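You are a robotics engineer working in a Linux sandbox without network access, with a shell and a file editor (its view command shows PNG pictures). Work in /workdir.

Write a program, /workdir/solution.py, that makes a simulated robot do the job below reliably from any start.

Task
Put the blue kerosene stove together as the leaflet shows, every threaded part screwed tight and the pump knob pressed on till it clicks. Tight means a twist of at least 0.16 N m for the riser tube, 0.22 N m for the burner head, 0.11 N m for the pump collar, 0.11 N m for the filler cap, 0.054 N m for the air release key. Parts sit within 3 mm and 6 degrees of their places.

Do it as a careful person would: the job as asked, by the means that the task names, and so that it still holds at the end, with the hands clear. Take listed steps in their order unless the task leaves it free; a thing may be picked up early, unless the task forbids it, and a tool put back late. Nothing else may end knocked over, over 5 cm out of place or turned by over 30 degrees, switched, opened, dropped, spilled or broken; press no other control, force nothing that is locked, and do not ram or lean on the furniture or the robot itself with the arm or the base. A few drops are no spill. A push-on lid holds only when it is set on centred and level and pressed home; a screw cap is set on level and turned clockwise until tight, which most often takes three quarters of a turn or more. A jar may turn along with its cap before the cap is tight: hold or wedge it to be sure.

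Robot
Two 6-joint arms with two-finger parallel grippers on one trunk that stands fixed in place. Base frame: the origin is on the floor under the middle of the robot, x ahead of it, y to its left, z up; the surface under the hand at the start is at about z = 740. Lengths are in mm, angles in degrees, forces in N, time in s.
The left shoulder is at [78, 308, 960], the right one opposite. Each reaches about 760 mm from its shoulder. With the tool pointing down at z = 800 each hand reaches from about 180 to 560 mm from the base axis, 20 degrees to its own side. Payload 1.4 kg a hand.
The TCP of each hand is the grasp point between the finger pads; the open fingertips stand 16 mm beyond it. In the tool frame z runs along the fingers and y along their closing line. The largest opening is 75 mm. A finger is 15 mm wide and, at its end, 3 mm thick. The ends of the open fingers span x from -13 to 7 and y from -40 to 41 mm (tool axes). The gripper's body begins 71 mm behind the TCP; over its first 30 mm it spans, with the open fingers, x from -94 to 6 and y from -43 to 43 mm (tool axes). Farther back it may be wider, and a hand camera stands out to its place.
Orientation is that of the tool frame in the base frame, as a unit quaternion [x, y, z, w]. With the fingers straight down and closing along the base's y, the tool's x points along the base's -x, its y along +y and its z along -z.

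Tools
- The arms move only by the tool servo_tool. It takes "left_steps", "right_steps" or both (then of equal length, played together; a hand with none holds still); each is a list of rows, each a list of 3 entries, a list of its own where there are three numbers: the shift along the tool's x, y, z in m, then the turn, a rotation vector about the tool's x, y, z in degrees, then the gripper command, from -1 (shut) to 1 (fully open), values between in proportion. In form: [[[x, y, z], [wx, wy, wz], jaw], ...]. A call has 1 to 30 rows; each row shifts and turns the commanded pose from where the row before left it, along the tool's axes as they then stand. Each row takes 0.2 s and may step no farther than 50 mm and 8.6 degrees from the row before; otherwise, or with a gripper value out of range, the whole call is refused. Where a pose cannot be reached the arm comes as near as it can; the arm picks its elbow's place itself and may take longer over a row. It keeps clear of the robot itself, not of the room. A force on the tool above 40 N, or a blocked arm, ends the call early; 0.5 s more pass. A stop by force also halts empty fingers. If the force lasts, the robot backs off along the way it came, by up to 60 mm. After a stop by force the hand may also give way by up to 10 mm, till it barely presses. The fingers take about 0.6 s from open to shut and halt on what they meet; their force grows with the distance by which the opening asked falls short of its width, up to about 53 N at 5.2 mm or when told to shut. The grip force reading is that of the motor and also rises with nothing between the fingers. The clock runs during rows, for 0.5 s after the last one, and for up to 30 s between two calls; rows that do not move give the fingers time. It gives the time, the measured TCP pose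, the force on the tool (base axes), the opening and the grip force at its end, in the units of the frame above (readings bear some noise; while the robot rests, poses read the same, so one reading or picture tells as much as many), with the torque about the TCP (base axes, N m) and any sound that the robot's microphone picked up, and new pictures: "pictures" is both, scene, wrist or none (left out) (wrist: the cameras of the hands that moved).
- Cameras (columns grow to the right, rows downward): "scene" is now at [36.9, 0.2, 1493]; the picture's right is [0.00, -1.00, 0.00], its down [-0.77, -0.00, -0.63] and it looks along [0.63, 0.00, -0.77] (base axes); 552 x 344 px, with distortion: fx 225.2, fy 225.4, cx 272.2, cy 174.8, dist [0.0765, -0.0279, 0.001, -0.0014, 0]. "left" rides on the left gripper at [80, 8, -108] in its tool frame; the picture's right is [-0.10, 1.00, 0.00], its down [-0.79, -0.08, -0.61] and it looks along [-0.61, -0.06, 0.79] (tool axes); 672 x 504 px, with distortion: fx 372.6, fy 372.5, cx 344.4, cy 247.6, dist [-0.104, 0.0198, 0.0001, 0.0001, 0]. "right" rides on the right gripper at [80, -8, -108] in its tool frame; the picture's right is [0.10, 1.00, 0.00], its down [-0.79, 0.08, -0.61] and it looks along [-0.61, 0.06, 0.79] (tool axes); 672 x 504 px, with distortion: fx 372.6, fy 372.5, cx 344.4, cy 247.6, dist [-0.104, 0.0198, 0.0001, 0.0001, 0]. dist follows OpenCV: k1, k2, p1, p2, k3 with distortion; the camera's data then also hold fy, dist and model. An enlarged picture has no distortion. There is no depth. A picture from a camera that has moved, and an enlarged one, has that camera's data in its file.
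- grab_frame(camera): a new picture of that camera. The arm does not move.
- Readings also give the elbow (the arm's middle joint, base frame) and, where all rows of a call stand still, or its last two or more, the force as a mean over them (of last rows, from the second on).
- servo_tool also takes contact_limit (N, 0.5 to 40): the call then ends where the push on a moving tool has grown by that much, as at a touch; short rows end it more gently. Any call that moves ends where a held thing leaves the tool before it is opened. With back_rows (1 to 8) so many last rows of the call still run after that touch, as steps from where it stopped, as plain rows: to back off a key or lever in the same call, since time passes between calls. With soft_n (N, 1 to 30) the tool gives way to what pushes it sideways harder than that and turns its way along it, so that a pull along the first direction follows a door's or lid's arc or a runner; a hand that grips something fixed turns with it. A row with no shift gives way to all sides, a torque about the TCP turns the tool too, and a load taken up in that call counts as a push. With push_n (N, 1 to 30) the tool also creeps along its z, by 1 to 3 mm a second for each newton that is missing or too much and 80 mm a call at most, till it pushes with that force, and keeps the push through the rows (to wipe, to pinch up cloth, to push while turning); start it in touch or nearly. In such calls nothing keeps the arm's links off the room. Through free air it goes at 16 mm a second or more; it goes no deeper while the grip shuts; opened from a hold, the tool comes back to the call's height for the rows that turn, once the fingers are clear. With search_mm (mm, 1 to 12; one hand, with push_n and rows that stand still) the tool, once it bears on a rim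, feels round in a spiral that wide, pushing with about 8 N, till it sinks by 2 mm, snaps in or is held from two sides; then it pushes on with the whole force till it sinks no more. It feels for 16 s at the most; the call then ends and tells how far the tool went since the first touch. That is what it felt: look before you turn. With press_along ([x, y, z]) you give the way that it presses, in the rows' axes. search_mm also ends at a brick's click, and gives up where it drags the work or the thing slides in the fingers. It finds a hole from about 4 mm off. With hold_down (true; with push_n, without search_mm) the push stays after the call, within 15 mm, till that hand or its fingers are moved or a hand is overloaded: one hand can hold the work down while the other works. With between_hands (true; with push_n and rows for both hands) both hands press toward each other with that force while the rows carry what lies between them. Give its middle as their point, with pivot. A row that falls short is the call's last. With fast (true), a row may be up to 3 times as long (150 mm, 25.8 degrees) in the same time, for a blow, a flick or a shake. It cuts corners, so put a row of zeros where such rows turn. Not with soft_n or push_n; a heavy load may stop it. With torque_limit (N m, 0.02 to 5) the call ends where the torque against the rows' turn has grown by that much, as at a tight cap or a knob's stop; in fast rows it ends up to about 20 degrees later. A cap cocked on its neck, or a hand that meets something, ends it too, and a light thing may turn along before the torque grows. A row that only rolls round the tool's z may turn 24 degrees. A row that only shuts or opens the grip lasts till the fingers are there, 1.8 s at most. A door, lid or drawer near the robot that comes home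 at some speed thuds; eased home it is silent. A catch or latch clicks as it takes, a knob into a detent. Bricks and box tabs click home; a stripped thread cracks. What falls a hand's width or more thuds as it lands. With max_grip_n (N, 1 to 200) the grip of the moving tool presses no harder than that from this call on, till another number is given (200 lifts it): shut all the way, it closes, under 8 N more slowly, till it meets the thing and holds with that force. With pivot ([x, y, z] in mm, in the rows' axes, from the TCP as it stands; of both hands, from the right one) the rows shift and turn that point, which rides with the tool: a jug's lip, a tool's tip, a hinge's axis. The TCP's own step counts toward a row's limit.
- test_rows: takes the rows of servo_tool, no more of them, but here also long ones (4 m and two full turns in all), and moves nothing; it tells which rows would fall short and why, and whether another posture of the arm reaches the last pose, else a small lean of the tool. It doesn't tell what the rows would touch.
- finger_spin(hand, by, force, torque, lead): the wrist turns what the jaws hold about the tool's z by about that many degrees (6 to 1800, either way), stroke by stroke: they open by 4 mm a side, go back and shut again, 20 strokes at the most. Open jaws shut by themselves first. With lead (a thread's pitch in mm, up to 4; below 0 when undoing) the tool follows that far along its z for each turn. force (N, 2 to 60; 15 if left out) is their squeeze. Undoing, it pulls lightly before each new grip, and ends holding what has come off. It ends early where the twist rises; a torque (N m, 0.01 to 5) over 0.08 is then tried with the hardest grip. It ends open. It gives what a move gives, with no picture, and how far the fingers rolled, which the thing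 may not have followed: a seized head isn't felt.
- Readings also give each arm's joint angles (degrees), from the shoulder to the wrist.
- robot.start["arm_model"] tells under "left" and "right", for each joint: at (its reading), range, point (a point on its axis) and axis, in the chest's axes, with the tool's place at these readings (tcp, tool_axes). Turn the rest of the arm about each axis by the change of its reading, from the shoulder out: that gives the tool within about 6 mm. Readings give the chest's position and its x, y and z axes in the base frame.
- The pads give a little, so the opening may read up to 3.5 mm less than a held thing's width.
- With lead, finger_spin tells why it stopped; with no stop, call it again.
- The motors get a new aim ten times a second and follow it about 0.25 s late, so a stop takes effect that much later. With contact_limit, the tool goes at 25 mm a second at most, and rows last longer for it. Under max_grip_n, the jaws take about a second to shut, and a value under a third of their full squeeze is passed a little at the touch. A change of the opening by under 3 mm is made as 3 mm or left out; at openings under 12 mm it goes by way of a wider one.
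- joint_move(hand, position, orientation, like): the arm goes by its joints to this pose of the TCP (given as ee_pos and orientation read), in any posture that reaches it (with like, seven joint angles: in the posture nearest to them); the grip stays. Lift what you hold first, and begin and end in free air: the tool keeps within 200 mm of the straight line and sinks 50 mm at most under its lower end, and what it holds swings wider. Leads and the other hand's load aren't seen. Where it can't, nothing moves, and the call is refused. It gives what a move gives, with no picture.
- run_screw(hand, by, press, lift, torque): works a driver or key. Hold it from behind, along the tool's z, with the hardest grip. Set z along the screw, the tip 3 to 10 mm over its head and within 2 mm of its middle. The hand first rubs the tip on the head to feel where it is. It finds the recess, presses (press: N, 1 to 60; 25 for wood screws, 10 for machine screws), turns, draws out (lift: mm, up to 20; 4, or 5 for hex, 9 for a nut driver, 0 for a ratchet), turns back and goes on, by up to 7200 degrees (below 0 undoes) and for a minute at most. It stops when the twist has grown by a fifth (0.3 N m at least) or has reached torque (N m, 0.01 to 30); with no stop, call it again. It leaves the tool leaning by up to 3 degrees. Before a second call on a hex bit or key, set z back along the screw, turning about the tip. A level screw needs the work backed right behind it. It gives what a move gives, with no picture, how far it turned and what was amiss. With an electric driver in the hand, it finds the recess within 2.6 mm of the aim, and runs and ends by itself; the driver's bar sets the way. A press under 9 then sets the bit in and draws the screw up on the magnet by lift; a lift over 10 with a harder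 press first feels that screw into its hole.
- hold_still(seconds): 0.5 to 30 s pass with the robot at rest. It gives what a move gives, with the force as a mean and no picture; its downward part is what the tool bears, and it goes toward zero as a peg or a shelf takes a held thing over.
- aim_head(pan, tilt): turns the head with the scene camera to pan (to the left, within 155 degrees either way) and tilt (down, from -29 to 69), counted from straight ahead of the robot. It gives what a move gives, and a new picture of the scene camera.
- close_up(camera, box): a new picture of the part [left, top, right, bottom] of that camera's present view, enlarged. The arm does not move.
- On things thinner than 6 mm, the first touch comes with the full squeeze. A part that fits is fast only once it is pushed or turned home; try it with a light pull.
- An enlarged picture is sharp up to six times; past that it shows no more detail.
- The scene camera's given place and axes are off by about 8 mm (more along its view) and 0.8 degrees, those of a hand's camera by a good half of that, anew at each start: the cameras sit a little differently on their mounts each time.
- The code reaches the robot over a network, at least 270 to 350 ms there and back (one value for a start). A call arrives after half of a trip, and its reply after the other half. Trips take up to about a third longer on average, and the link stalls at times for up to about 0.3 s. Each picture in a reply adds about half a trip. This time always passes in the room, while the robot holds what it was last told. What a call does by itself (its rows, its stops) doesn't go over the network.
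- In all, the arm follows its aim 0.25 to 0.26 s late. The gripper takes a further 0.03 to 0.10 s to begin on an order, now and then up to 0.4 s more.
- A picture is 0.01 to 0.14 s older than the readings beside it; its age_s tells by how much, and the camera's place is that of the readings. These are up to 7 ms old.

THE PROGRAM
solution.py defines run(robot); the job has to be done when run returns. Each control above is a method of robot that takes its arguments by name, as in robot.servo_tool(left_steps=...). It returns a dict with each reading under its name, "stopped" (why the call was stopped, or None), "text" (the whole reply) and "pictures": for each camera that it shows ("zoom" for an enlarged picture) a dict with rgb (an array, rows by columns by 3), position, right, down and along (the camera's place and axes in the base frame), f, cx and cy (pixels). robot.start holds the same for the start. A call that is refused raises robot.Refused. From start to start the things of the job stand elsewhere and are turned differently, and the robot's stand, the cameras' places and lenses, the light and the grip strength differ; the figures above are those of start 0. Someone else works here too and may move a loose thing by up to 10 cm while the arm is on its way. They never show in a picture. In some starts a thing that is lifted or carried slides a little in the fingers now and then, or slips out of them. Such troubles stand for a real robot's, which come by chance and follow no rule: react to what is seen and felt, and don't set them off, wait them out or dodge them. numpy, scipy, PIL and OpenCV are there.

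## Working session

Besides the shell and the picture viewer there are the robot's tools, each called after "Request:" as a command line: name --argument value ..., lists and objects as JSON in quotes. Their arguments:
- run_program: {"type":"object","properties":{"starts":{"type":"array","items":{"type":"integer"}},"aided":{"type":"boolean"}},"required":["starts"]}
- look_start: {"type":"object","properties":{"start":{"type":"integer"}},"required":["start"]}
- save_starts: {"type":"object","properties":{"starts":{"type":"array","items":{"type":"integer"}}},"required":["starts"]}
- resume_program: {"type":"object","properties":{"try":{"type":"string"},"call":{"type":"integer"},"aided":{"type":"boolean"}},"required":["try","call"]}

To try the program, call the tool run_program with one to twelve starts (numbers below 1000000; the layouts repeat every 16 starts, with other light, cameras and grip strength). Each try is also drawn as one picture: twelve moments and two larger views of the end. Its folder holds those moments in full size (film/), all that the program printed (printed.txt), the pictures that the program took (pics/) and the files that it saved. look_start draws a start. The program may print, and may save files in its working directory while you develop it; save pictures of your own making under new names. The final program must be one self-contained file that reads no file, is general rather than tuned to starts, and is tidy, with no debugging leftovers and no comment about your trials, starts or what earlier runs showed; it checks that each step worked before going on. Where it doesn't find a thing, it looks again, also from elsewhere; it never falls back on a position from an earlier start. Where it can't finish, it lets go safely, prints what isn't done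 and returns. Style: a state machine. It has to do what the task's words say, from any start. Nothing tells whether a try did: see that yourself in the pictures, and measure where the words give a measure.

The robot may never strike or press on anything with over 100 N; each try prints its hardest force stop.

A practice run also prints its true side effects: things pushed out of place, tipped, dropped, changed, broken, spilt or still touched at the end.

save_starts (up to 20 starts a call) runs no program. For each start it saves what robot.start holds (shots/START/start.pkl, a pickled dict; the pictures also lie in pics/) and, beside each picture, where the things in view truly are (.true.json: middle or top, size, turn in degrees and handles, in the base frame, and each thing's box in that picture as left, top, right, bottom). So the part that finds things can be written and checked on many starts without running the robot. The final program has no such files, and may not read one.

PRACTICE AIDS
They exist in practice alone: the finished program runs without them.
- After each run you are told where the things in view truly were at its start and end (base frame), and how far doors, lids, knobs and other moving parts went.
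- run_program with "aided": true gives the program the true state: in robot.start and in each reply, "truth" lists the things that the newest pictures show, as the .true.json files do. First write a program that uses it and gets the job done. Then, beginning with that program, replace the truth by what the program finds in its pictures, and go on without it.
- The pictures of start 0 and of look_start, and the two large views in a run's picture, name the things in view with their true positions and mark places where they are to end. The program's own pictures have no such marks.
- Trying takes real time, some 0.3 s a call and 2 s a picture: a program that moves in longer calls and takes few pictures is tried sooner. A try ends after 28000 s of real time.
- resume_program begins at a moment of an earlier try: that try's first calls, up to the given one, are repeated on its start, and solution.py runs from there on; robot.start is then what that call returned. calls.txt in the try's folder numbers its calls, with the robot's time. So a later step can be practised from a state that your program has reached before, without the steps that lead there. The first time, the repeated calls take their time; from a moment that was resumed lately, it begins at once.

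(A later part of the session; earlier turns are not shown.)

```bash
cd /workdir; cat src/a_geom.py src/c_models.py
```

```text
import math
from functools import cached_property, lru_cache

import cv2
import numpy as np
from scipy.linalg import block_diag
from scipy.spatial.transform import Rotation
from devtap import DEV  # dev


# ---------------------------------------------------------------------------
# Rigid-body helpers (millimetres; degrees unless a name says otherwise)
# ---------------------------------------------------------------------------

UP = np.array([0.0, 0.0, 1.0])
TOOL_DOWN = np.diag([-1.0, 1.0, -1.0])


def vec(*values):
    return np.array(values, float)


def norm(v):
    return float(np.linalg.norm(v))


def unit(v):
    return v / (np.linalg.norm(v, axis=-1, keepdims=True) + 1e-12)


def wrap(angle, period=360.0):
    return (angle + period / 2) % period - period / 2


def heading(v):
    return math.degrees(math.atan2(v[1], v[0]))


def toward(angle):
    return vec(math.cos(math.radians(angle)), math.sin(math.radians(angle)), 0)


def turn(rotation_vector):
    return cv2.Rodrigues(np.radians(np.asarray(rotation_vector, float)))[0]


def turn_of(matrix):
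    return np.degrees(Rotation.from_matrix(matrix).as_rotvec())


def pose(position=(0, 0, 0), rotation=None):
    matrix = np.eye(4)
    matrix[:3, 3] = position
    if rotation is not None:
        matrix[:3, :3] = rotation
    return matrix


def flat_pose(position, yaw=0.0):
    return pose(position, turn([0, 0, yaw]))


def inverse(frame):
    return pose(-frame[:3, :3].T @ frame[:3, 3], frame[:3, :3].T)


def apply(frame, points):
    return np.asarray(points, float) @ frame[:3, :3].T + frame[:3, 3]


def shifted(frame, offset):
    return pose(frame[:3, 3] + offset, frame[:3, :3])


def nudged(frame, twist, centre=None):
    """The frame moved by twist (shift, rotation vector), turning about centre."""
    centre = frame[:3, 3] if centre is None else centre
    rotation = turn(twist[3:])
    return pose(centre + twist[:3] + rotation @ (frame[:3, 3] - centre), rotation @ frame[:3, :3])


def twist_between(start, end):
    return np.r_[end[:3, 3] - start[:3, 3], turn_of(end[:3, :3] @ start[:3, :3].T)]


def yaw_of(frame):
    return heading(frame[:3, 0])


def lean_of(frame):
    return math.degrees(math.acos(np.clip(frame[2, 2], -1, 1)))


def tool_axes(yaw, pitch=0.0, roll=0.0):
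    """Fingers down, looking along yaw, then tipped forward by pitch and rolled."""
    return turn([0, 0, yaw]) @ turn([0, -pitch, 0]) @ TOOL_DOWN @ turn([0, 0, roll])
from b_vision import *


def finger_shapes(width):
    shapes = []
    for side in (1, -1):
        rings = [rectangle(x, sorted(side * (width / 2 + y) for y in across), z)
                 for z, x, across in ((15.5, (-7, 5.6), (0, 2.8)), (-2.7, (-21.6, 3.4), (0.1, 6.6)),
                                      (-45, (-58.8, 6.2), (2.5, 20.3)))]
        shapes += [Loft(rings[1], rings[0], GREY), Loft(rings[2], rings[1], GREY)]
    return shapes


def gripper_shapes(width):
    bases = [Loft(rectangle((-94, 7), sorted((side * (width / 2 + 2), side * (width / 2 + 28))), -62),
                  rectangle((-59, 7), sorted((side * (width / 2 + 2), side * (width / 2 + 21))), -45), GREY)
             for side in (1, -1)]
    return finger_shapes(width) + bases + [block((-94, 8), (-width / 2 - 30, width / 2 + 30), (-110, -58), GREY)]


def hole(radius, at):
    return Lathe([(radius, 0), (radius, 0.02), (0, 0.02)], HOLE, at, rims=[1])


DRUM = vec(164.3, 0, 0)
NECK = vec(164.3, -30.2, 118.0)
BARREL = vec(164.3, 30.2, 122.0)
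SOCKETS = [flat_pose(77.6 * toward(angle) + UP * 43.2, angle) for angle in (60, 180, 300)]


def tank_shapes():
    corner = math.degrees(math.acos((94 - 66.3) / DRUM[0]))
    outline = [94 * toward(a) for a in np.linspace(corner, 360 - corner, 50)]
    outline += [DRUM + 66.3 * toward(a) for a in np.linspace(-corner, corner, 34)]
    pipe = [3.95 * toward(a) for a in np.arange(22.5, 360, 45)]
    shapes = [prism(outline, 7, 9.4, BLUE, uprights=False),
              Lathe([(59.8, 9.4), (59.8, 103.4), (61.7, 103.4), (61.7, 104), (0, 104)], BLUE, DRUM, rims=[3]),
              Lathe([(13.6, 9.4), (13.6, 30.7), (2.8, 30.7), (2.8, 39), (0, 39)], BRASS, rims=[0, 1]),
              prism(pipe, 12.6, 105, BRASS, pose((0, 0, 20.6), turn([0, 90, 0]))),
              Lathe([(10.25, -14), (10.25, 0), (0, 0)], BRASS, NECK),
              hole(7.5, NECK),
              Lathe([(11.05, -18), (11.05, 0), (0, 0)], BRASS, BARREL),
              hole(7.6, BARREL)]
    for socket in SOCKETS:
        shapes += [block((-8.37, 8.37), (-7.39, 7.39), (-33.8, 0), BLUE, socket),
                   block((-4.84, 4.84), (-3.84, 3.84), (0, 0.02), HOLE, socket)]
    return shapes


def hexagon(across, z):
    return [across / math.sqrt(3) * toward(angle) + UP * z for angle in range(30, 390, 60)]


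def holds(point, width, yaws=range(0, 360, 15)):
    return [(flat_pose(point, yaw), width) for yaw in yaws]


class Kind:
    """A sort of part; period is the turn after which it looks the same.

    Its holds (frame, width) are places where the fingers can close on it, along the frame's y.
    Its posts (x, y, z, radius) are upright cylinders that stand for it in checks of clearance.
    """

    def __init__(self, name, shapes, radius, height, holds=(), period=0, posts=None, middle=None):
        self.name, self.shapes, self.radius, self.height = name, shapes, radius, height
        self.holds, self.period = holds, period
        self.posts = np.array(posts or [(0, 0, 0, radius), (0, 0, height, radius)], float)
        self.material = shapes[0].material
        self.middle = UP * height / 2 if middle is None else vec(*middle)
        self.reach = max(norm(shape.middle - self.middle) + shape.reach for shape in shapes)


RISER = Kind('riser tube', [
    Lathe([(13.3, 0), (13.3, 6.1), (9, 10), (9, 18.8)], BRASS, rims=[0, 1]),
    Loft(hexagon(25.4, 18.8), hexagon(25.4, 37), BRASS), Loft(hexagon(25.4, 37), hexagon(20.8, 39.1), BRASS, False),
    Lathe([(10.1, 39.1), (10.1, 45.3), (3.9, 45.3), (3.9, 56.2), (3, 57), (0, 57)], BRASS, rims=[1, 2, 4])],
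    14.7, 57, holds(26 * UP, 25.4, range(30, 390, 60)), 60, [(0, 0, 0, 14), (0, 0, 45, 14), (0, 0, 57, 4)])
CUP = Kind('priming cup', [
    Lathe([(4.1, 0), (21, 0), (25.1, 6.9), (25.1, 13), (23, 13), (19, 2), (4.1, 2), (4.1, 0)], BRASS,
          rims=[0, 2, 3, 4, 6])], 25.1, 13, holds(10.5 * UP, 50.2))
HEAD = Kind('burner head', [
    Lathe([(12, 0), (12, 24), (25.15, 33.6), (25.15, 40.3), (21.4, 40.3), (21.4, 32.7), (5.55, 32.7), (5.55, 45),
           (4.5, 46), (0, 46)], BRASS, rims=[2, 3, 4, 6, 8])], 25.15, 46, holds(35 * UP, 50.3),
    posts=[(0, 0, 0, 25), (0, 0, 40.3, 25), (0, 0, 46, 6)])
INNER_CAP = Kind('inner burner cap', [
    Lathe([(10.7, 16.3), (9.3, 18), (0, 18)], STEEL, rims=[0]), Lathe([(10.7, 0), (10.7, 16.3)], MIRROR, rims=[0])],
    10.7, 18, holds(14 * UP, 21.4))
OUTER_CAP = Kind('outer burner cap', [
    Lathe([(20.7, 0), (20.7, 25.3), (19.4, 28), (0, 28)], BLACK, rims=[0, 1, 2])], 20.7, 28, holds(19 * UP, 41.4))
LEG = Kind('leg', [
    block((-4.9, 4.9), (-3.8, 3.8), (0, 154.5), BLACK), block((-31.6, -4.9), (-3.8, 3.8), (135, 144), BLACK)],
    6, 154.5, holds(135 * UP, 7.6, (0, 180)) + holds((-13.35, 0, 139.5), 36.5, (90, 270)), 360,
    [(0, 0, z, 6) for z in range(0, 150, 14)] + [(0, 0, 154.5, 6)] + [(x, 0, 144, 5.5) for x in (-10, -19, -28)])
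RING = Kind('pot ring', [Lathe([(42.5, 0), (70, 0), (70, 4), (42.5, 4), (42.5, 0)], BLACK)]
            + [block((44, 68), (-3.5, 3.5), (4, 20), BLACK, flat_pose((0, 0, 0), angle)) for angle in range(0, 360, 90)],
            70, 20, [hold for a in range(0, 360, 90) for hold in holds(56 * toward(a) + 14 * UP, 24, (a - 90, a + 90))],
            90, [(*56 * toward(a)[:2], 4 if a % 90 else 20, 14) for a in range(0, 360, 10)])
FILLER_CAP = Kind('filler cap', [
    Lathe([(16.5, 0), (16.5, 16.8), (3, 16.8), (3, 23.3), (2, 24), (0, 24)], BRASS, rims=[0, 1, 4])],
    16.5, 24, holds(10.5 * UP, 33), posts=[(0, 0, 0, 16.5), (0, 0, 17, 16.5), (0, 0, 24, 3)])
KEY = Kind('air release key', [
    Lathe([(7.4, 0), (7.4, 9.5), (0, 9.5)], BRASS), block((-11.6, 11.6), (-2.1, 2.1), (10.3, 22), BRASS)],
    12, 22, holds(19 * UP, 4.2, (0, 180)), 180)
PLUNGER = Kind('pump plunger', [
    Lathe([(2.9, 14), (2.9, 99), (0, 99)], MIRROR, rims=[1]), Lathe([(7.1, 0), (7.1, 14), (0, 14)], DARK_WOOD)],
    7.4, 99, holds(86 * UP, 5.8),
    posts=[(0, 0, 0, 7.4), (0, 0, 14, 7.4)] + [(0, 0, z, 3) for z in range(19, 100, 10)])
COLLAR = Kind('pump collar', [
    Lathe([(16, 0), (16, 14.5), (15.6, 15), (0, 15)], BRASS, rims=[0, 1]), hole(3.65, (0, 0, 15))],
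    16, 15, holds(10.5 * UP, 32))
KNOB = Kind('pump knob', [
    Lathe([(5.1, 0), (12.9, 7.7), (12.9, 20), (11.3, 22), (0, 22)], RED, rims=[0, 1, 2, 3])],
    12.9, 22, holds(14 * UP, 25.8))
RACK = Kind('rack', [
    block((-100, 100), (-29.7, 54.5), (0, 8.1), DARK_WOOD), block((-100, 100), (-15.8, 16), (8.1, 37.3), DARK_WOOD),
    hole(7.75, (75, 0, 37.3))], 110, 37.3, period=360,
    posts=[(x, 0, 37.3, 20) for x in range(-88, 89, 22)] + [(x, y, 8.1, 26) for x in range(-80, 81, 32) for y in (-8, 33)])
RACK_LEGS = [flat_pose((x, 0, 9), -90) for x in (25, -25, -75)]
RACK_PLUNGER = pose((75, 0, 10))
TANK = Kind('tank', tank_shapes(), 165, 122, period=360, middle=(70, 0, 40), posts=[
    (0, 0, 9.4, 94), (82, 0, 9.4, 80), (*DRUM[:2], 9.4, 66.3), (*DRUM[:2], 104, 61.7), (*NECK, 10.3), (*BARREL, 11),
    (0, 0, 30.7, 13.6), (0, 0, 39, 4)] + [(*socket[:3, 3], 10) for socket in SOCKETS]
    + [(x, 0, 24.6, 6) for x in range(20, 105, 10)])


def loaded_rack(legs):
    shapes = RACK.shapes + [shape.moved(frame) for frame in legs for shape in LEG.shapes]
    return Kind('rack', shapes, 110, 100 if legs else 37, period=360)


class Thing:
    """A part and where it is thought to be: on the table, or at local in what carries it."""

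    def __init__(self, kind, local, carrier=None):
        self.kind, self.local, self.carrier = kind, local, carrier

    @property
    def frame(self):
        return self.local if self.carrier is None else self.carrier.frame @ self.local

    @property
    def place(self):
        return self.frame[:3, 3]

    @property
    def posts(self):
        frame = self.frame
        posts = np.c_[apply(frame, self.kind.posts[:, :3]), self.kind.posts[:, 3]]
        posts[:, 2] += posts[:, 3] * math.sin(math.radians(lean_of(frame)))
        return posts

    def set(self, frame, carrier=None):
        self.local, self.carrier = frame if carrier is None else inverse(carrier.frame) @ frame, carrier


@lru_cache(maxsize=None)
def hull_points(width):
    """Points on the outside of the gripper and its camera, about 10 mm apart where they may come near things."""
    points = []
    for z in np.r_[15.5, 8, np.arange(-2.7, -57, -9)]:
        back = np.interp(-z, [-15.5, 2.7, 45, 57], [-7, -21.6, -58.8, -75])
        outer = np.interp(-z, [-15.5, 2.7, 45, 57], [2.8, 6.6, 20.3, 26])
        for x in np.linspace(back, 5.6, int((5.6 - back) / 10) + 2):
            points += [(x, side * (width / 2 + y), z) for side in (1, -1) for y in (0, outer)]
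    across = max(width / 2 + 29, 46)
    points += [(x, y, -60) for x in np.linspace(-94, 7, 8) for y in np.linspace(-across, across, 9)]
    points += [(x, y, z) for x in (-94, -44, 7) for y in (-44, 0, 44) for z in (-85, -110, -140, -175)]
    points += [(x, y, z) for x in (40, 62, 80, 98) for y in (-24, 0, 24) for z in (-90, -125)]
    return np.array(points)


def gap_between(points, posts):
    """The least distance from points (x, y, z, radius) to posts; below zero where they overlap."""
    if not len(posts):
        return 1e3
    side = np.hypot(points[:, None, 0] - posts[:, 0], points[:, None, 1] - posts[:, 1]) - posts[:, 3] - points[:, 3:]
    over = points[:, None, 2] - posts[:, 2]
    return float((np.hypot(np.maximum(side, 0), np.maximum(over, 0)) + np.minimum(np.maximum(side, over), 0)).min())
```

```bash
cd /workdir; cat src/e_arm.py
```

```text
from d_chain import *

SIDES = {'left': 1, 'right': -1}
STIFFNESS = vec(80, 80, 80, 10, 10, 10) * 1000 * math.pi / 180
USUAL_FRICTION = vec(0.4, 1.5, 1.3, 1.1, 1.05, 0.8)
TREMBLE = vec(0.5, 1.7, -1.3, 1.1, 1.0, 0.8)
TRAILING = vec(0, 0, 0, 0.4, 0.4, 0.4)
SHOULDER_ONLY, WRIST_ONLY = vec(0, 1, 0, 0, 0, 0), vec(0, 0, 0, 1, 1, 0)


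def read_pose(reply, side):
    return pose(reply[side + '_ee_pos'], Rotation.from_quat(reply[side + '_orientation']).as_matrix())


class Drive:
    """Moves the joints of one arm along given paths, leading each joint by the friction that it has shown."""

    def __init__(self, robot, side):
        self.robot, self.side, self.sign = robot, side, SIDES[side]
        model = robot.start['arm_model'][side]
        self.base = vec(*model['point'][0][:2], model['point'][1][2]) + robot.start['chest position']
        self.joints = None
        self.play = np.zeros(6)
        self.read(robot.start)
        self.halt()
        self.sag, self.friction = vec(0, 0, -0.5, 0.3, 0, 0), USUAL_FRICTION.copy()
        self.jaw, self.adrift = 75.0, False

    def read(self, reply):
        self.reply = reply
        angles = np.array(reply[self.side + '_joint angles'])[[0, 1, 3, 4, 5, 6]] - vec(0, 0, 0, 0, 90, 0)
        angles *= vec(-self.sign, 1, 1, 1, self.sign, -self.sign)
        tool = tool_at(self.base, angles)
        shifts, axes = joint_twists(self.base, angles, tool[:3, 3])
        slopes = np.vstack([np.radians(shifts.T) * 0.5, axes.T * 0.8, np.eye(6)])
        gap = twist_between(tool, read_pose(reply, self.side)) * vec(0.5, 0.5, 0.5, 0.8, 0.8, 0.8)
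        joints = angles + np.linalg.lstsq(slopes, np.r_[gap, np.zeros(6)], rcond=None)[0]
        if self.joints is not None:
            self.play = np.clip(self.play + (joints - self.joints) / 0.15, -1, 1)
        self.joints = joints
        self.width = reply[self.side + '_grip_width']

    def load_for(self, joints, force, torque=(0, 0, 0)):
        """By how much the motors must lead for the tool to give this force (N) and torque (N m)."""
        shifts, axes = joint_twists(self.base, joints, tool_at(self.base, joints)[:3, 3])
        return (shifts @ force + axes @ torque * 1000) / STIFFNESS

    def force_for(self, shift):
        """The force that would move the free tool by shift."""
        shifts, _ = joint_twists(self.base, self.joints, tool_at(self.base, self.joints)[:3, 3])
        return np.linalg.solve(np.radians(shifts.T / STIFFNESS) @ shifts, shift)

    def orders(self, path):
        """Motor orders that take the joints along path; each joint is led by its friction, the way it has to go."""
        orders, at, before = [], self.joints, self.joints
        for index, joints in enumerate(path):
            moving = abs(joints - at) > 0.04
            self.way = np.where(moving, np.sign(joints - at), self.way)
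            pace = (joints - before) * TRAILING * (index < len(path) - 1)
            orders.append(joints + self.sag + self.way * self.friction + pace)
            at, before = np.where(moving, joints, at), joints
        return orders

    def rows(self, orders, jaw=None, counts=None, fast=False):
        rows = []
        self.jaw = self.jaw if jaw is None else jaw
        orders = np.clip(orders, LOWEST - 3.5, HIGHEST + 3.5)
        for order, count in zip(orders, self.row_counts(orders, fast) if counts is None else counts):
            for part in np.linspace(self.order, order, count + 1)[1:]:
                aim = tool_at(self.base, part)
                step = twist_between(np.eye(4), inverse(self.aim) @ aim)
                rows.append([(step[:3] / 1000).tolist(), step[3:].tolist(), float(np.clip(self.jaw / 37.5 - 1, -1, 1))])
                self.aim = aim
            self.order = order
        return rows

    def row_counts(self, orders, fast=False):
        aims = [self.aim] + [tool_at(self.base, order) for order in orders]
        steps = [twist_between(*pair) / (3 if fast else 1) for pair in zip(aims, aims[1:])]
        return [int(max(norm(step[:3]) / 45, norm(step[3:]) / 8)) + 1 for step in steps]

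    def send(self, rows, **options):
        return play_rows({self: rows}, **options)

    def jump(self, joints):
        """Go to joints by the robot's own planning, which also sets the commanded pose anew."""
        tool = tool_at(self.base, joints)
        self.read(self.robot.joint_move(hand=self.side, position=tool[:3, 3].tolist(),
                                        orientation=Rotation.from_matrix(tool[:3, :3]).as_quat().tolist(),
                                        like=list(self.reply[self.side + '_joint angles'])))
        self.order, self.aim, self.way, self.adrift = joints, tool, np.zeros(6), False

    def anchor(self):
        """Get the commanded pose in hand again, after the robot has changed it by itself."""
        try:
            self.jump(np.clip(self.joints + self.sag, LOWEST - 3.5, HIGHEST + 3.5))
        except self.robot.Refused as refusal:
            DEV.say('anchor refused', str(refusal)[:150])  # dev
            self.adrift = True

    def halt(self):
        self.order, self.aim, self.way = self.joints, tool_at(self.base, self.joints), np.zeros(6)

    def follow(self, path, jaw=None, fast=False):
        """Go along a path through free air, and learn from where the joints come to rest."""
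        start = self.joints
        before = ([start] + path)[-2]
        easing = [0.25 * before + 0.75 * path[-1]] if abs(path[-1] - before).max() > 1.5 else []
        orders = self.orders(path[:-1] + easing + path[-1:])
        if self.send(self.rows(orders + orders[-1:], jaw, fast=fast), fast=fast):
            miss = np.clip(path[-1] - self.joints, -1.5, 1.5) * (abs(self.joints - start) > 0.5)
            self.sag += 0.4 * miss
            self.friction = np.clip(self.friction + 0.3 * miss * self.way, 0.4 * USUAL_FRICTION, 1.6 * USUAL_FRICTION)

    def press(self, path, force, fast=False):
        """Go along a path on which the tool may meet something, and end pressing down with force."""
        orders = self.orders(path + path[-1:])
        shares = np.ones(len(orders)) if fast else ramp(np.arange(len(orders)), len(orders) - 3, len(orders) - 1)
        load = self.load_for(path[-1], -force * UP)
        return self.send(self.rows([order + share * load for order, share in zip(orders, shares)], fast=fast), fast=fast)

    def point_wrist(self, joints):
        """Move the shoulder, then bring the wrist up to its angles from below; the other joints rest."""
        rest = self.joints + self.sag
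        move = (joints - self.joints) * SHOULDER_ONLY
        ahead, lead = (joints - self.joints) * WRIST_ONLY, self.friction * WRIST_ONLY
        lifted = rest + move + np.sign(move) * self.friction
        back = np.minimum(ahead, 0) - 0.5 * WRIST_ONLY - lead
        orders = [lifted + self.way * lead] * bool(move.any())
        orders += [lifted + wrist for wrist in (back, back, ahead + lead - 0.3 * WRIST_ONLY, ahead + lead, ahead + lead)]
        self.send(self.rows(orders + [rest + move + ahead + 0.4 * lead]))
        self.sag += 0.8 * np.clip(joints - self.joints, -0.6, 0.6) * WRIST_ONLY
        self.way = 0.4 * WRIST_ONLY

    def land(self, joints, force):
        """Lower the shoulder alone to its angle, and on till the tool would press with force."""
        start = self.order + (self.joints + self.sag + 0.8 * self.friction - self.order) * SHOULDER_ONLY
        end = self.order + (joints + self.sag + self.friction - self.order) * SHOULDER_ONLY
        self.send(self.rows([start, (start + end) / 2, end, end + self.load_for(joints, -force * UP)]))
        self.way[1] = 1

    def stir(self, force):
        """Urge the tool sideways with this force in all directions in turn, keeping its downward push."""
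        middle = self.order - self.way * self.friction * WRIST_ONLY
        loads = [self.load_for(self.joints, force * toward(angle)) for angle in range(0, 540, 60)]
        orders = [middle + load + np.tanh(load / (0.3 * force)) * self.friction * WRIST_ONLY for load in loads]
        self.send(self.rows(orders + [middle]))
        self.way *= 1 - WRIST_ONLY

    def creep(self, joints):
        """Make up for the little by which the joints have missed."""
        miss, lead = joints - self.joints, self.order - self.joints - self.sag
        onward = np.sign(miss) * lead > 0.6 * self.friction
        order = np.where(onward, self.order + miss, joints + self.sag + 0.9 * np.sign(miss) * self.friction)
        order = np.where(abs(miss) > 0.1, order, self.order)
        self.way = np.where(abs(miss) > 0.1, np.sign(miss), self.way)
        self.send(self.rows([order, order]))

    def settle(self, joints):
        """Come to rest at joints with a fading tremble, which takes the joints through their friction."""
        swings = np.linspace(3.5, 1, 10) * (-1) ** np.arange(10) * np.r_[0.5, np.ones(8), 0.5]
        orders = [joints + self.sag + swing * TREMBLE for swing in np.r_[swings, 0]]
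        self.send(self.rows(orders, fast=True), fast=True)
        self.way = np.zeros(6)
        self.sag += 0.7 * np.clip(joints - self.joints, -1, 1)


def play_rows(rows_of, **options):
    """Play the rows of one arm or of both together; False if a stop has ended them."""
    robot, count = next(iter(rows_of)).robot, max(len(rows) for rows in rows_of.values())
    for first in range(0, count, 30):
        reply = robot.servo_tool(**{arm.side + '_steps': rows[first:first + 30] for arm, rows in rows_of.items()},
                                 **options)
        cut_short = reply['stopped'] or next((key for key in reply if 'out of reach' in key), None)
        for arm in rows_of:
            arm.read(reply)
            if cut_short:
                arm.halt()
            if cut_short or arm.adrift and first + 30 >= count:
                arm.anchor()
        if cut_short:
            return False
    return True
```

```bash
cd /workdir; cat src/h_hand.py src/f_belief.py src/d_chain.py
```

```text
from g_bench import *


# ---------------------------------------------------------------------------
# An arm with its gripper and camera
# ---------------------------------------------------------------------------

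ARM_ERRORS = {'offsets': ([0] * 6, [1, 1, 1, 2.5, 2.5, 2.5]),
              'backlash': ([0.19, 0.02, 0.02, 0.1, 0.15, 0.08], [0.05] * 6),
              'droop': ([0] * 6, [0.01, 0.5, 0.5, 0.5, 0.5, 0.5]),
              'tool': ([0] * 6, [4, 4, 4, 1.5, 1.5, 1.5]),
              'base': ([0] * 6, [4, 4, 3, 0.4, 0.4, 0.7])}
CLEAR_SIGHT = unit(vec(-0.3, -0.02, 1))
OPEN = 75.0
PINCH = vec(-1, 0, 8)


class Hand(Drive):
    """Poses here are where the tool truly is, as far as the belief tells."""

    def __init__(self, robot, side, bench):
        self.bench, self.belief = bench, bench.belief
        super().__init__(robot, side)
        self.unknowns = self.belief.add(*(np.ravel(column) for column in zip(*ARM_ERRORS.values())))
        self.lens = View(robot.start['pictures'][side])
        self.mount = inverse(read_pose(robot.start, side)) @ self.lens.told
        self.fingers = np.eye(4)
        self.parking = joints_for(self.base, pose((250, self.sign * 470, 985), tool_axes(self.sign * 40, 10)))

    @property
    def held(self):
        return next((thing for thing in self.bench.things if thing.carrier is self), None)

    def model(self, joints, play):
        """The pose of the camera's bracket at this posture, as a function of the unknowns."""
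        middle = apply(tool_at(self.base, joints), vec(-44, 0, -100))
        levers = joint_twists(self.base, joints, middle)[0][:, 2] / 300

        def bracket(values):
            offsets, backlash, droop, slant, footing = values[self.unknowns].reshape(5, 6)
            frame = tool_at(self.base, joints + offsets - backlash * play + droop * levers)
            return nudged(frame @ nudged(np.eye(4), slant), footing, self.base)
        return bracket

    def tool_for(self, joints, play=0):
        return self.model(joints, play)(self.belief.values) @ self.fingers

    @property
    def frame(self):
        return self.tool_for(self.joints, self.play)

    def joints_for(self, tool, play=0):
        """The joint readings at which the tool truly has this pose, or comes nearest to it."""
        joints = joints_for(self.base, tool, stretch=True)
        for _ in range(3):
            wanted = tool_at(self.base, joints) @ inverse(self.tool_for(joints, play)) @ tool
            joints = joints_for(self.base, wanted, stretch=True)
        return joints

    def reaches(self, tool, slack=0.0):
        return (joint_slack(joints_for(self.base, tool, stretch=True)) > -12
                and joint_slack(self.joints_for(tool)) > slack)

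    def outline(self, width, kind=None, grip=None):
        """Points (x, y, z, radius) of the gripper and of what it holds, in the tool's frame."""
        points = hull_points(round(width))
        points = np.c_[points, np.zeros(len(points))]
        if kind:
            points = np.vstack([points, np.c_[apply(grip, kind.posts[:, :3]), kind.posts[:, 3]]])
        return points

    def gap(self, tool, outline, posts):
        """The least distance to the posts and the table; fingertips and held parts may come down to the table."""
        points = np.c_[apply(tool, outline[:, :3]), outline[:, 3]]
        allowance = np.where((outline[:, 2] > -20) | (outline[:, 3] > 0), 15, 0)
        return min(gap_between(points, posts), (points[:, 2] + allowance).min() - TABLE)

    def line(self, goal, step=20.0, turning=6.0, start=None):
        start = self.frame if start is None else start
        twist = twist_between(start, goal)
        count = int(max(norm(twist[:3]) / step, norm(twist[3:]) / turning)) + 1
        return [self.joints_for(nudged(start, twist * part)) for part in np.arange(1, count + 1) / count]

    def raised(self, joints, height):
        """Joints with the tool lifted to height, tipped outward as far as the reach makes that necessary."""
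        tool = tool_at(self.base, joints)
        tool[2, 3] = max(height, tool[2, 3])
        for tip in range(0, 50, 4):
            lifted = joints_for(self.base, nudged(tool, np.r_[0, 0, 0, tip * toward(joints[0] - 90)]))
            if joint_slack(lifted) > -1:
                return lifted
        return joints - vec(0, 12, 0, 0, 0, 0)

    def route(self, start, end, width):
        """A path of joints that keeps clear of the things on the table."""
        held = self.held
        outline = self.outline(self.width, held.kind, held.local) if held else self.outline(width)
        posts = self.bench.posts([held])
        ends = [self.tool_for(joints) for joints in (start, end)]
        gaps = [self.gap(tool, outline, posts) for tool in ends]
        best, widest = None, -1e9
        for lift in (None, 0, 30, 60, 100, 150, 210):
            stops = [start, end]
            if lift is not None:
                height = max(tool[2, 3] for tool in ends) + lift
                stops[1:1] = [self.raised(joints, height) for joints in stops]
            path = [joints for pair in zip(stops, stops[1:]) for joints in self.between(*pair)]
            least = 1e9
            for joints in path:
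                tool = self.tool_for(joints)
                wanted = min([28] + [gap + 0.25 * norm(tool[:3, 3] - near[:3, 3]) for gap, near in zip(gaps, ends)])
                least = min(least, self.gap(tool, outline, posts) - wanted + 1)
            if least > widest:
                best, widest = path, least
            if least >= 0:
                break
        DEV.say('tight route', round(widest)) if widest < 0 else None  # dev
        return best

    def between(self, start, end):
        """Joints on the way from start to end, a row apart."""
        tools = [tool_at(self.base, joints) for joints in np.linspace(start, end, 5)]
        steps = [twist_between(*pair) for pair in zip(tools, tools[1:])]
        count = 4 * max(max(norm(step[:3]) / 48, norm(step[3:]) / 13) for step in steps)
        return list(np.linspace(start, end, int(count + 0.97) + 1)[1:])

    def travel(self, goal, jaw=None):
        """Go to a pose, or to joints, through free air."""
        end = self.joints_for(goal) if goal.ndim == 2 else goal
        path = self.route(self.joints, end, max(self.jaw, jaw or 0))
        self.follow(path + [end], jaw, fast=True)

    def go(self, goal, jaw=None, step=20.0):
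        self.follow(self.line(goal, step), jaw)

    def park(self):
        if abs(self.joints - self.parking).max() > 8:
            self.travel(self.parking)

    def exact_joints(self, goal):
        """Joints for a pose near by, allowing for the play that the move there takes up."""
        change = self.joints_for(goal, self.play) - self.joints
        return self.joints_for(goal, np.clip(self.play + change / 0.15, -1, 1))

    def fine_joints(self, point, target):
        """Joints that bring a point of the tool to target by the shoulder and the wrist alone."""
        used = SHOULDER_ONLY + WRIST_ONLY > 0
        joints, play = self.joints.copy(), np.where(used, 1.0, self.play)
        for _ in range(3):
            shifts = joint_twists(self.base, joints, apply(tool_at(self.base, joints), point))[0]
            joints[used] += np.degrees(np.linalg.solve(shifts[used].T, target - apply(self.tool_for(joints, play), point)))
        return joints

    def miss(self, goal, point):
        """How far a point that rides with the tool is from where the goal would have it."""
        return apply(goal, point) - apply(self.frame, point)

    def place_at(self, goal, point, tolerance, step=8.0):
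        """Go straight to a pose near by, and correct till a point of the tool is within tolerance sideways."""
        self.follow(self.line(goal, step)[:-1] + [self.exact_joints(goal)])
        misses = [self.miss(goal, point)]  # dev
        for _ in range(4):
            miss = self.miss(goal, point)
            if norm(miss * (1, 1, 0.5)) < tolerance:
                break
            self.creep(self.exact_joints(goal))
            misses.append(self.miss(goal, point))  # dev
        DEV.say('place_at', misses)  # dev

    def shut(self, **options):
        self.send(self.rows([self.order] * 2, 0), **options)

    def let_go(self, jaw):
        """Open, with the motors' push taken off first."""
        self.send(self.rows([self.joints + self.sag]) + self.rows([self.order] * 2, min(jaw, OPEN)))

    def seeing(self, point, distance, pitch, roll, lean=0.0):
        """A tool pose from which point shows clear of the fingers."""
        axes = tool_axes(heading(point - self.base), pitch) @ turn([lean, 0, 0]) @ turn([0, 0, roll])
        return pose(point - axes @ (self.mount[:3, 3] + distance * CLEAR_SIGHT), axes)

    def visit(self, point, distance, roll=0.0, lean=0.0, pitch=0):
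        """Go where the camera shows point, as upright as the reach allows; False if there is no such place."""
        outline, posts = self.outline(OPEN), self.bench.posts()
        for pitch in range(pitch, 56, 5):
            tool = self.seeing(point, distance, pitch, roll, lean)
            if self.reaches(tool, 2) and self.gap(tool, outline, posts) > 35:
                self.travel(tool, OPEN)
                return True
        return False

    def look(self, at=None, magnify=1.0):
        bracket = self.model(self.joints, self.play)
        self.lens.frame = bracket(self.belief.values) @ self.mount
        if at is None:
            view = View(self.robot.grab_frame(camera=self.side)['pictures'][self.side])
        else:
            view = zoomed(self.robot, self.side, self.lens, at, magnify)
        view.place, view.unknowns = lambda values: bracket(values) @ self.mount, self.unknowns
        view.frame, view.tool = self.lens.frame, self.frame
        view.gripper = [(gripper_shapes(self.width), view.tool)]
        DEV.view(view, self.bench, self)  # dev
        return view

    def find_fingers(self, view):
        """Measure where the fingers stand before the camera."""
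        others = [(gripper_shapes(self.width)[4:], view.tool)] + self.bench.bodies()
        fit = fit_body([view], finger_shapes(self.width), view.tool, [5, 5, 5, 0.01, 0.01, 0.01], 12, TABLE, others)
        DEV.say(self.side, 'fingers', (inverse(view.tool) @ fit.frame)[:3, 3], round(fit.support, 2))  # dev
        if fit.support > 0.6:
            self.fingers = self.fingers @ inverse(view.tool) @ fit.frame
            view.gripper = [(gripper_shapes(self.width), fit.frame)]
        return fit.support > 0.6

    def inspect(self, views, expected):
        """Measure how the held part lies in the fingers; if not about as expected, it may have slid."""
        part, view = self.held, views[0]
        axes = block_diag(view.tool[:3, :3], view.tool[:3, :3])
        others = view.gripper + self.bench.bodies([part])
        swing = 2 if part.kind.reach > 45 else 0.7
        best = None
        for spread, reach in (((2, 0.7, 2, 0.6, swing, 1.5), 6), ((5, 1, 5, 1, 7, 2), 14)):
            fit = fit_body(views, part.kind.shapes, view.tool @ expected, axes @ np.diag(np.square(spread)) @ axes.T,
                           reach, TABLE, others, apply(view.tool, PINCH))
            DEV.say('in hand', twist_between(expected, inverse(view.tool) @ fit.frame), round(fit.support, 2), fit.count)  # dev
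            best = fit if best is None or fit.support > best.support + 0.1 else best
            if best.support > 0.8:
                break
        if best.support > 0.45:
            part.local = inverse(view.tool) @ best.frame
        return best.support > 0.45
from e_arm import *


# ---------------------------------------------------------------------------
# What is known of the arms' and cameras' errors and of the tank's place
# ---------------------------------------------------------------------------

UNMODELLED = np.diag(vec(0.45, 0.45, 0.45, 0.14, 0.14, 0.14) ** 2)


class Belief:
    """Least-squares estimate of all unknowns from the sightings so far."""

    def __init__(self):
        self.values, self.priors, self.spreads = np.zeros(0), np.zeros(0), np.zeros(0)
        self.covariance = np.zeros((0, 0))
        self.sightings = []

    def add(self, priors, spreads):
        """New unknowns; returns their indices."""
        index = np.arange(len(priors)) + len(self.values)
        self.values, self.priors = np.r_[self.values, priors], np.r_[self.priors, priors]
        self.spreads = np.r_[self.spreads, spreads]
        self.covariance = block_diag(self.covariance, np.diag(np.square(spreads)))
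        return index

    def slopes(self, predict, index):
        here = predict(self.values)
        steps = np.eye(len(self.values))[index] * 1e-3
        return np.array([twist_between(here, predict(self.values + step)) for step in steps]).T / 1e-3

    def doubt(self, predict, index):
        slopes = self.slopes(predict, index)
        return slopes @ self.covariance[np.ix_(index, index)] @ slopes.T + UNMODELLED

    def observe(self, predict, index, seen, information):
        """Take in that the pose predict(values) was seen at seen."""
        weight = np.linalg.inv(np.linalg.inv(information + 1e-6 * np.eye(6)) + UNMODELLED)
        self.sightings.append([predict, index, seen, weight, self.slopes(predict, index)])
        for _ in range(3):
            normal = np.diag(self.spreads ** -2.0)
            pull = normal @ (self.priors - self.values)
            for predict, index, seen, weight, slopes in self.sightings:
                miss = twist_between(predict(self.values), seen)
                trust = slopes.T @ weight / (1 + miss @ weight @ miss / 40)
                normal[np.ix_(index, index)] += trust @ slopes
                pull[index] += trust @ miss
            self.covariance = np.linalg.inv(normal)
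            self.values = self.values + self.covariance @ pull
            for sighting in self.sightings[-8:]:
                sighting[4] = self.slopes(*sighting[:2])
from c_search import *


# ---------------------------------------------------------------------------
# Kinematics. Joints: swivel, shoulder, elbow, wrist pitch, wrist yaw, roll
# ---------------------------------------------------------------------------

SHOULDER, UPPER_ARM, FOREARM, WRIST, HAND = vec(20, 0, 0), vec(0, 0, 264), vec(245, 0, 60), 74.0, vec(44, 0, 166.3)
LOWEST, HIGHEST = vec(-140, -80, 24, -84, -84, -114), vec(140, 112, 168, 84, 84, 114)


def link_frames(base, joints):
    """The frames at the six joints and the tool's frame."""
    swivel, shoulder, elbow, pitch, yaw, roll = joints
    frames = [flat_pose(base, swivel)]
    for offset, rotation in ((SHOULDER, turn([0, shoulder, 0])), (UPPER_ARM, turn([0, elbow - 90, 0])),
                             (FOREARM, turn([0, pitch - 90, 0])), (-UP * WRIST, turn([yaw, 0, 0])),
                             (0 * UP, TOOL_DOWN @ turn([0, 0, roll])), (HAND, None)):
        frames.append(frames[-1] @ pose(offset, rotation))
    return frames


def tool_at(base, joints):
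    return link_frames(base, joints)[-1]


def joints_for(base, tool, stretch=False):
    """The joints that give this tool pose, or None where it lies beyond the stretched arm."""
    wrist = apply(tool, -HAND) - base
    swivel = heading(wrist)
    axes = turn([0, 0, -swivel]) @ tool[:3, :3] @ TOOL_DOWN
    tilt = math.atan2(axes[0, 2], axes[2, 2])
    yaw = -math.degrees(math.asin(np.clip(axes[1, 2], -1, 1)))
    roll = -math.degrees(math.atan2(axes[1, 0], axes[1, 1]))
    out, up = math.hypot(*wrist[:2]) + WRIST * math.sin(tilt) - SHOULDER[0], wrist[2] + WRIST * math.cos(tilt)
    upper, fore = norm(UPPER_ARM), norm(FOREARM)
    cosine = (out * out + up * up - upper ** 2 - fore ** 2) / (2 * upper * fore)
    if abs(cosine) > 1 and not stretch:
        return None
    bend = math.acos(np.clip(cosine, -1, 1))
    shoulder = math.degrees(math.atan2(out, up) - math.atan2(fore * math.sin(bend), upper + fore * math.cos(bend)))
    elbow = math.degrees(bend + math.atan2(FOREARM[2], FOREARM[0]))
    return vec(swivel, shoulder, elbow, math.degrees(tilt) + 180 - shoulder - elbow, yaw, roll)


def joint_slack(joints):
    """How many degrees the joints stand inside their working ranges."""
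    return -90.0 if joints is None else float(np.minimum(joints - LOWEST, HIGHEST - joints).min())


def joint_twists(base, joints, point):
    """Per joint, the motion of a point on the tool (mm per radian) and the joint's axis."""
    frames = link_frames(base, joints)
    axes = np.array([frame[:3, column] for frame, column in zip(frames, (2, 1, 1, 1, 0, 2))])
    return np.cross(axes, point - np.array([frame[:3, 3] for frame in frames[:6]])), axes
```

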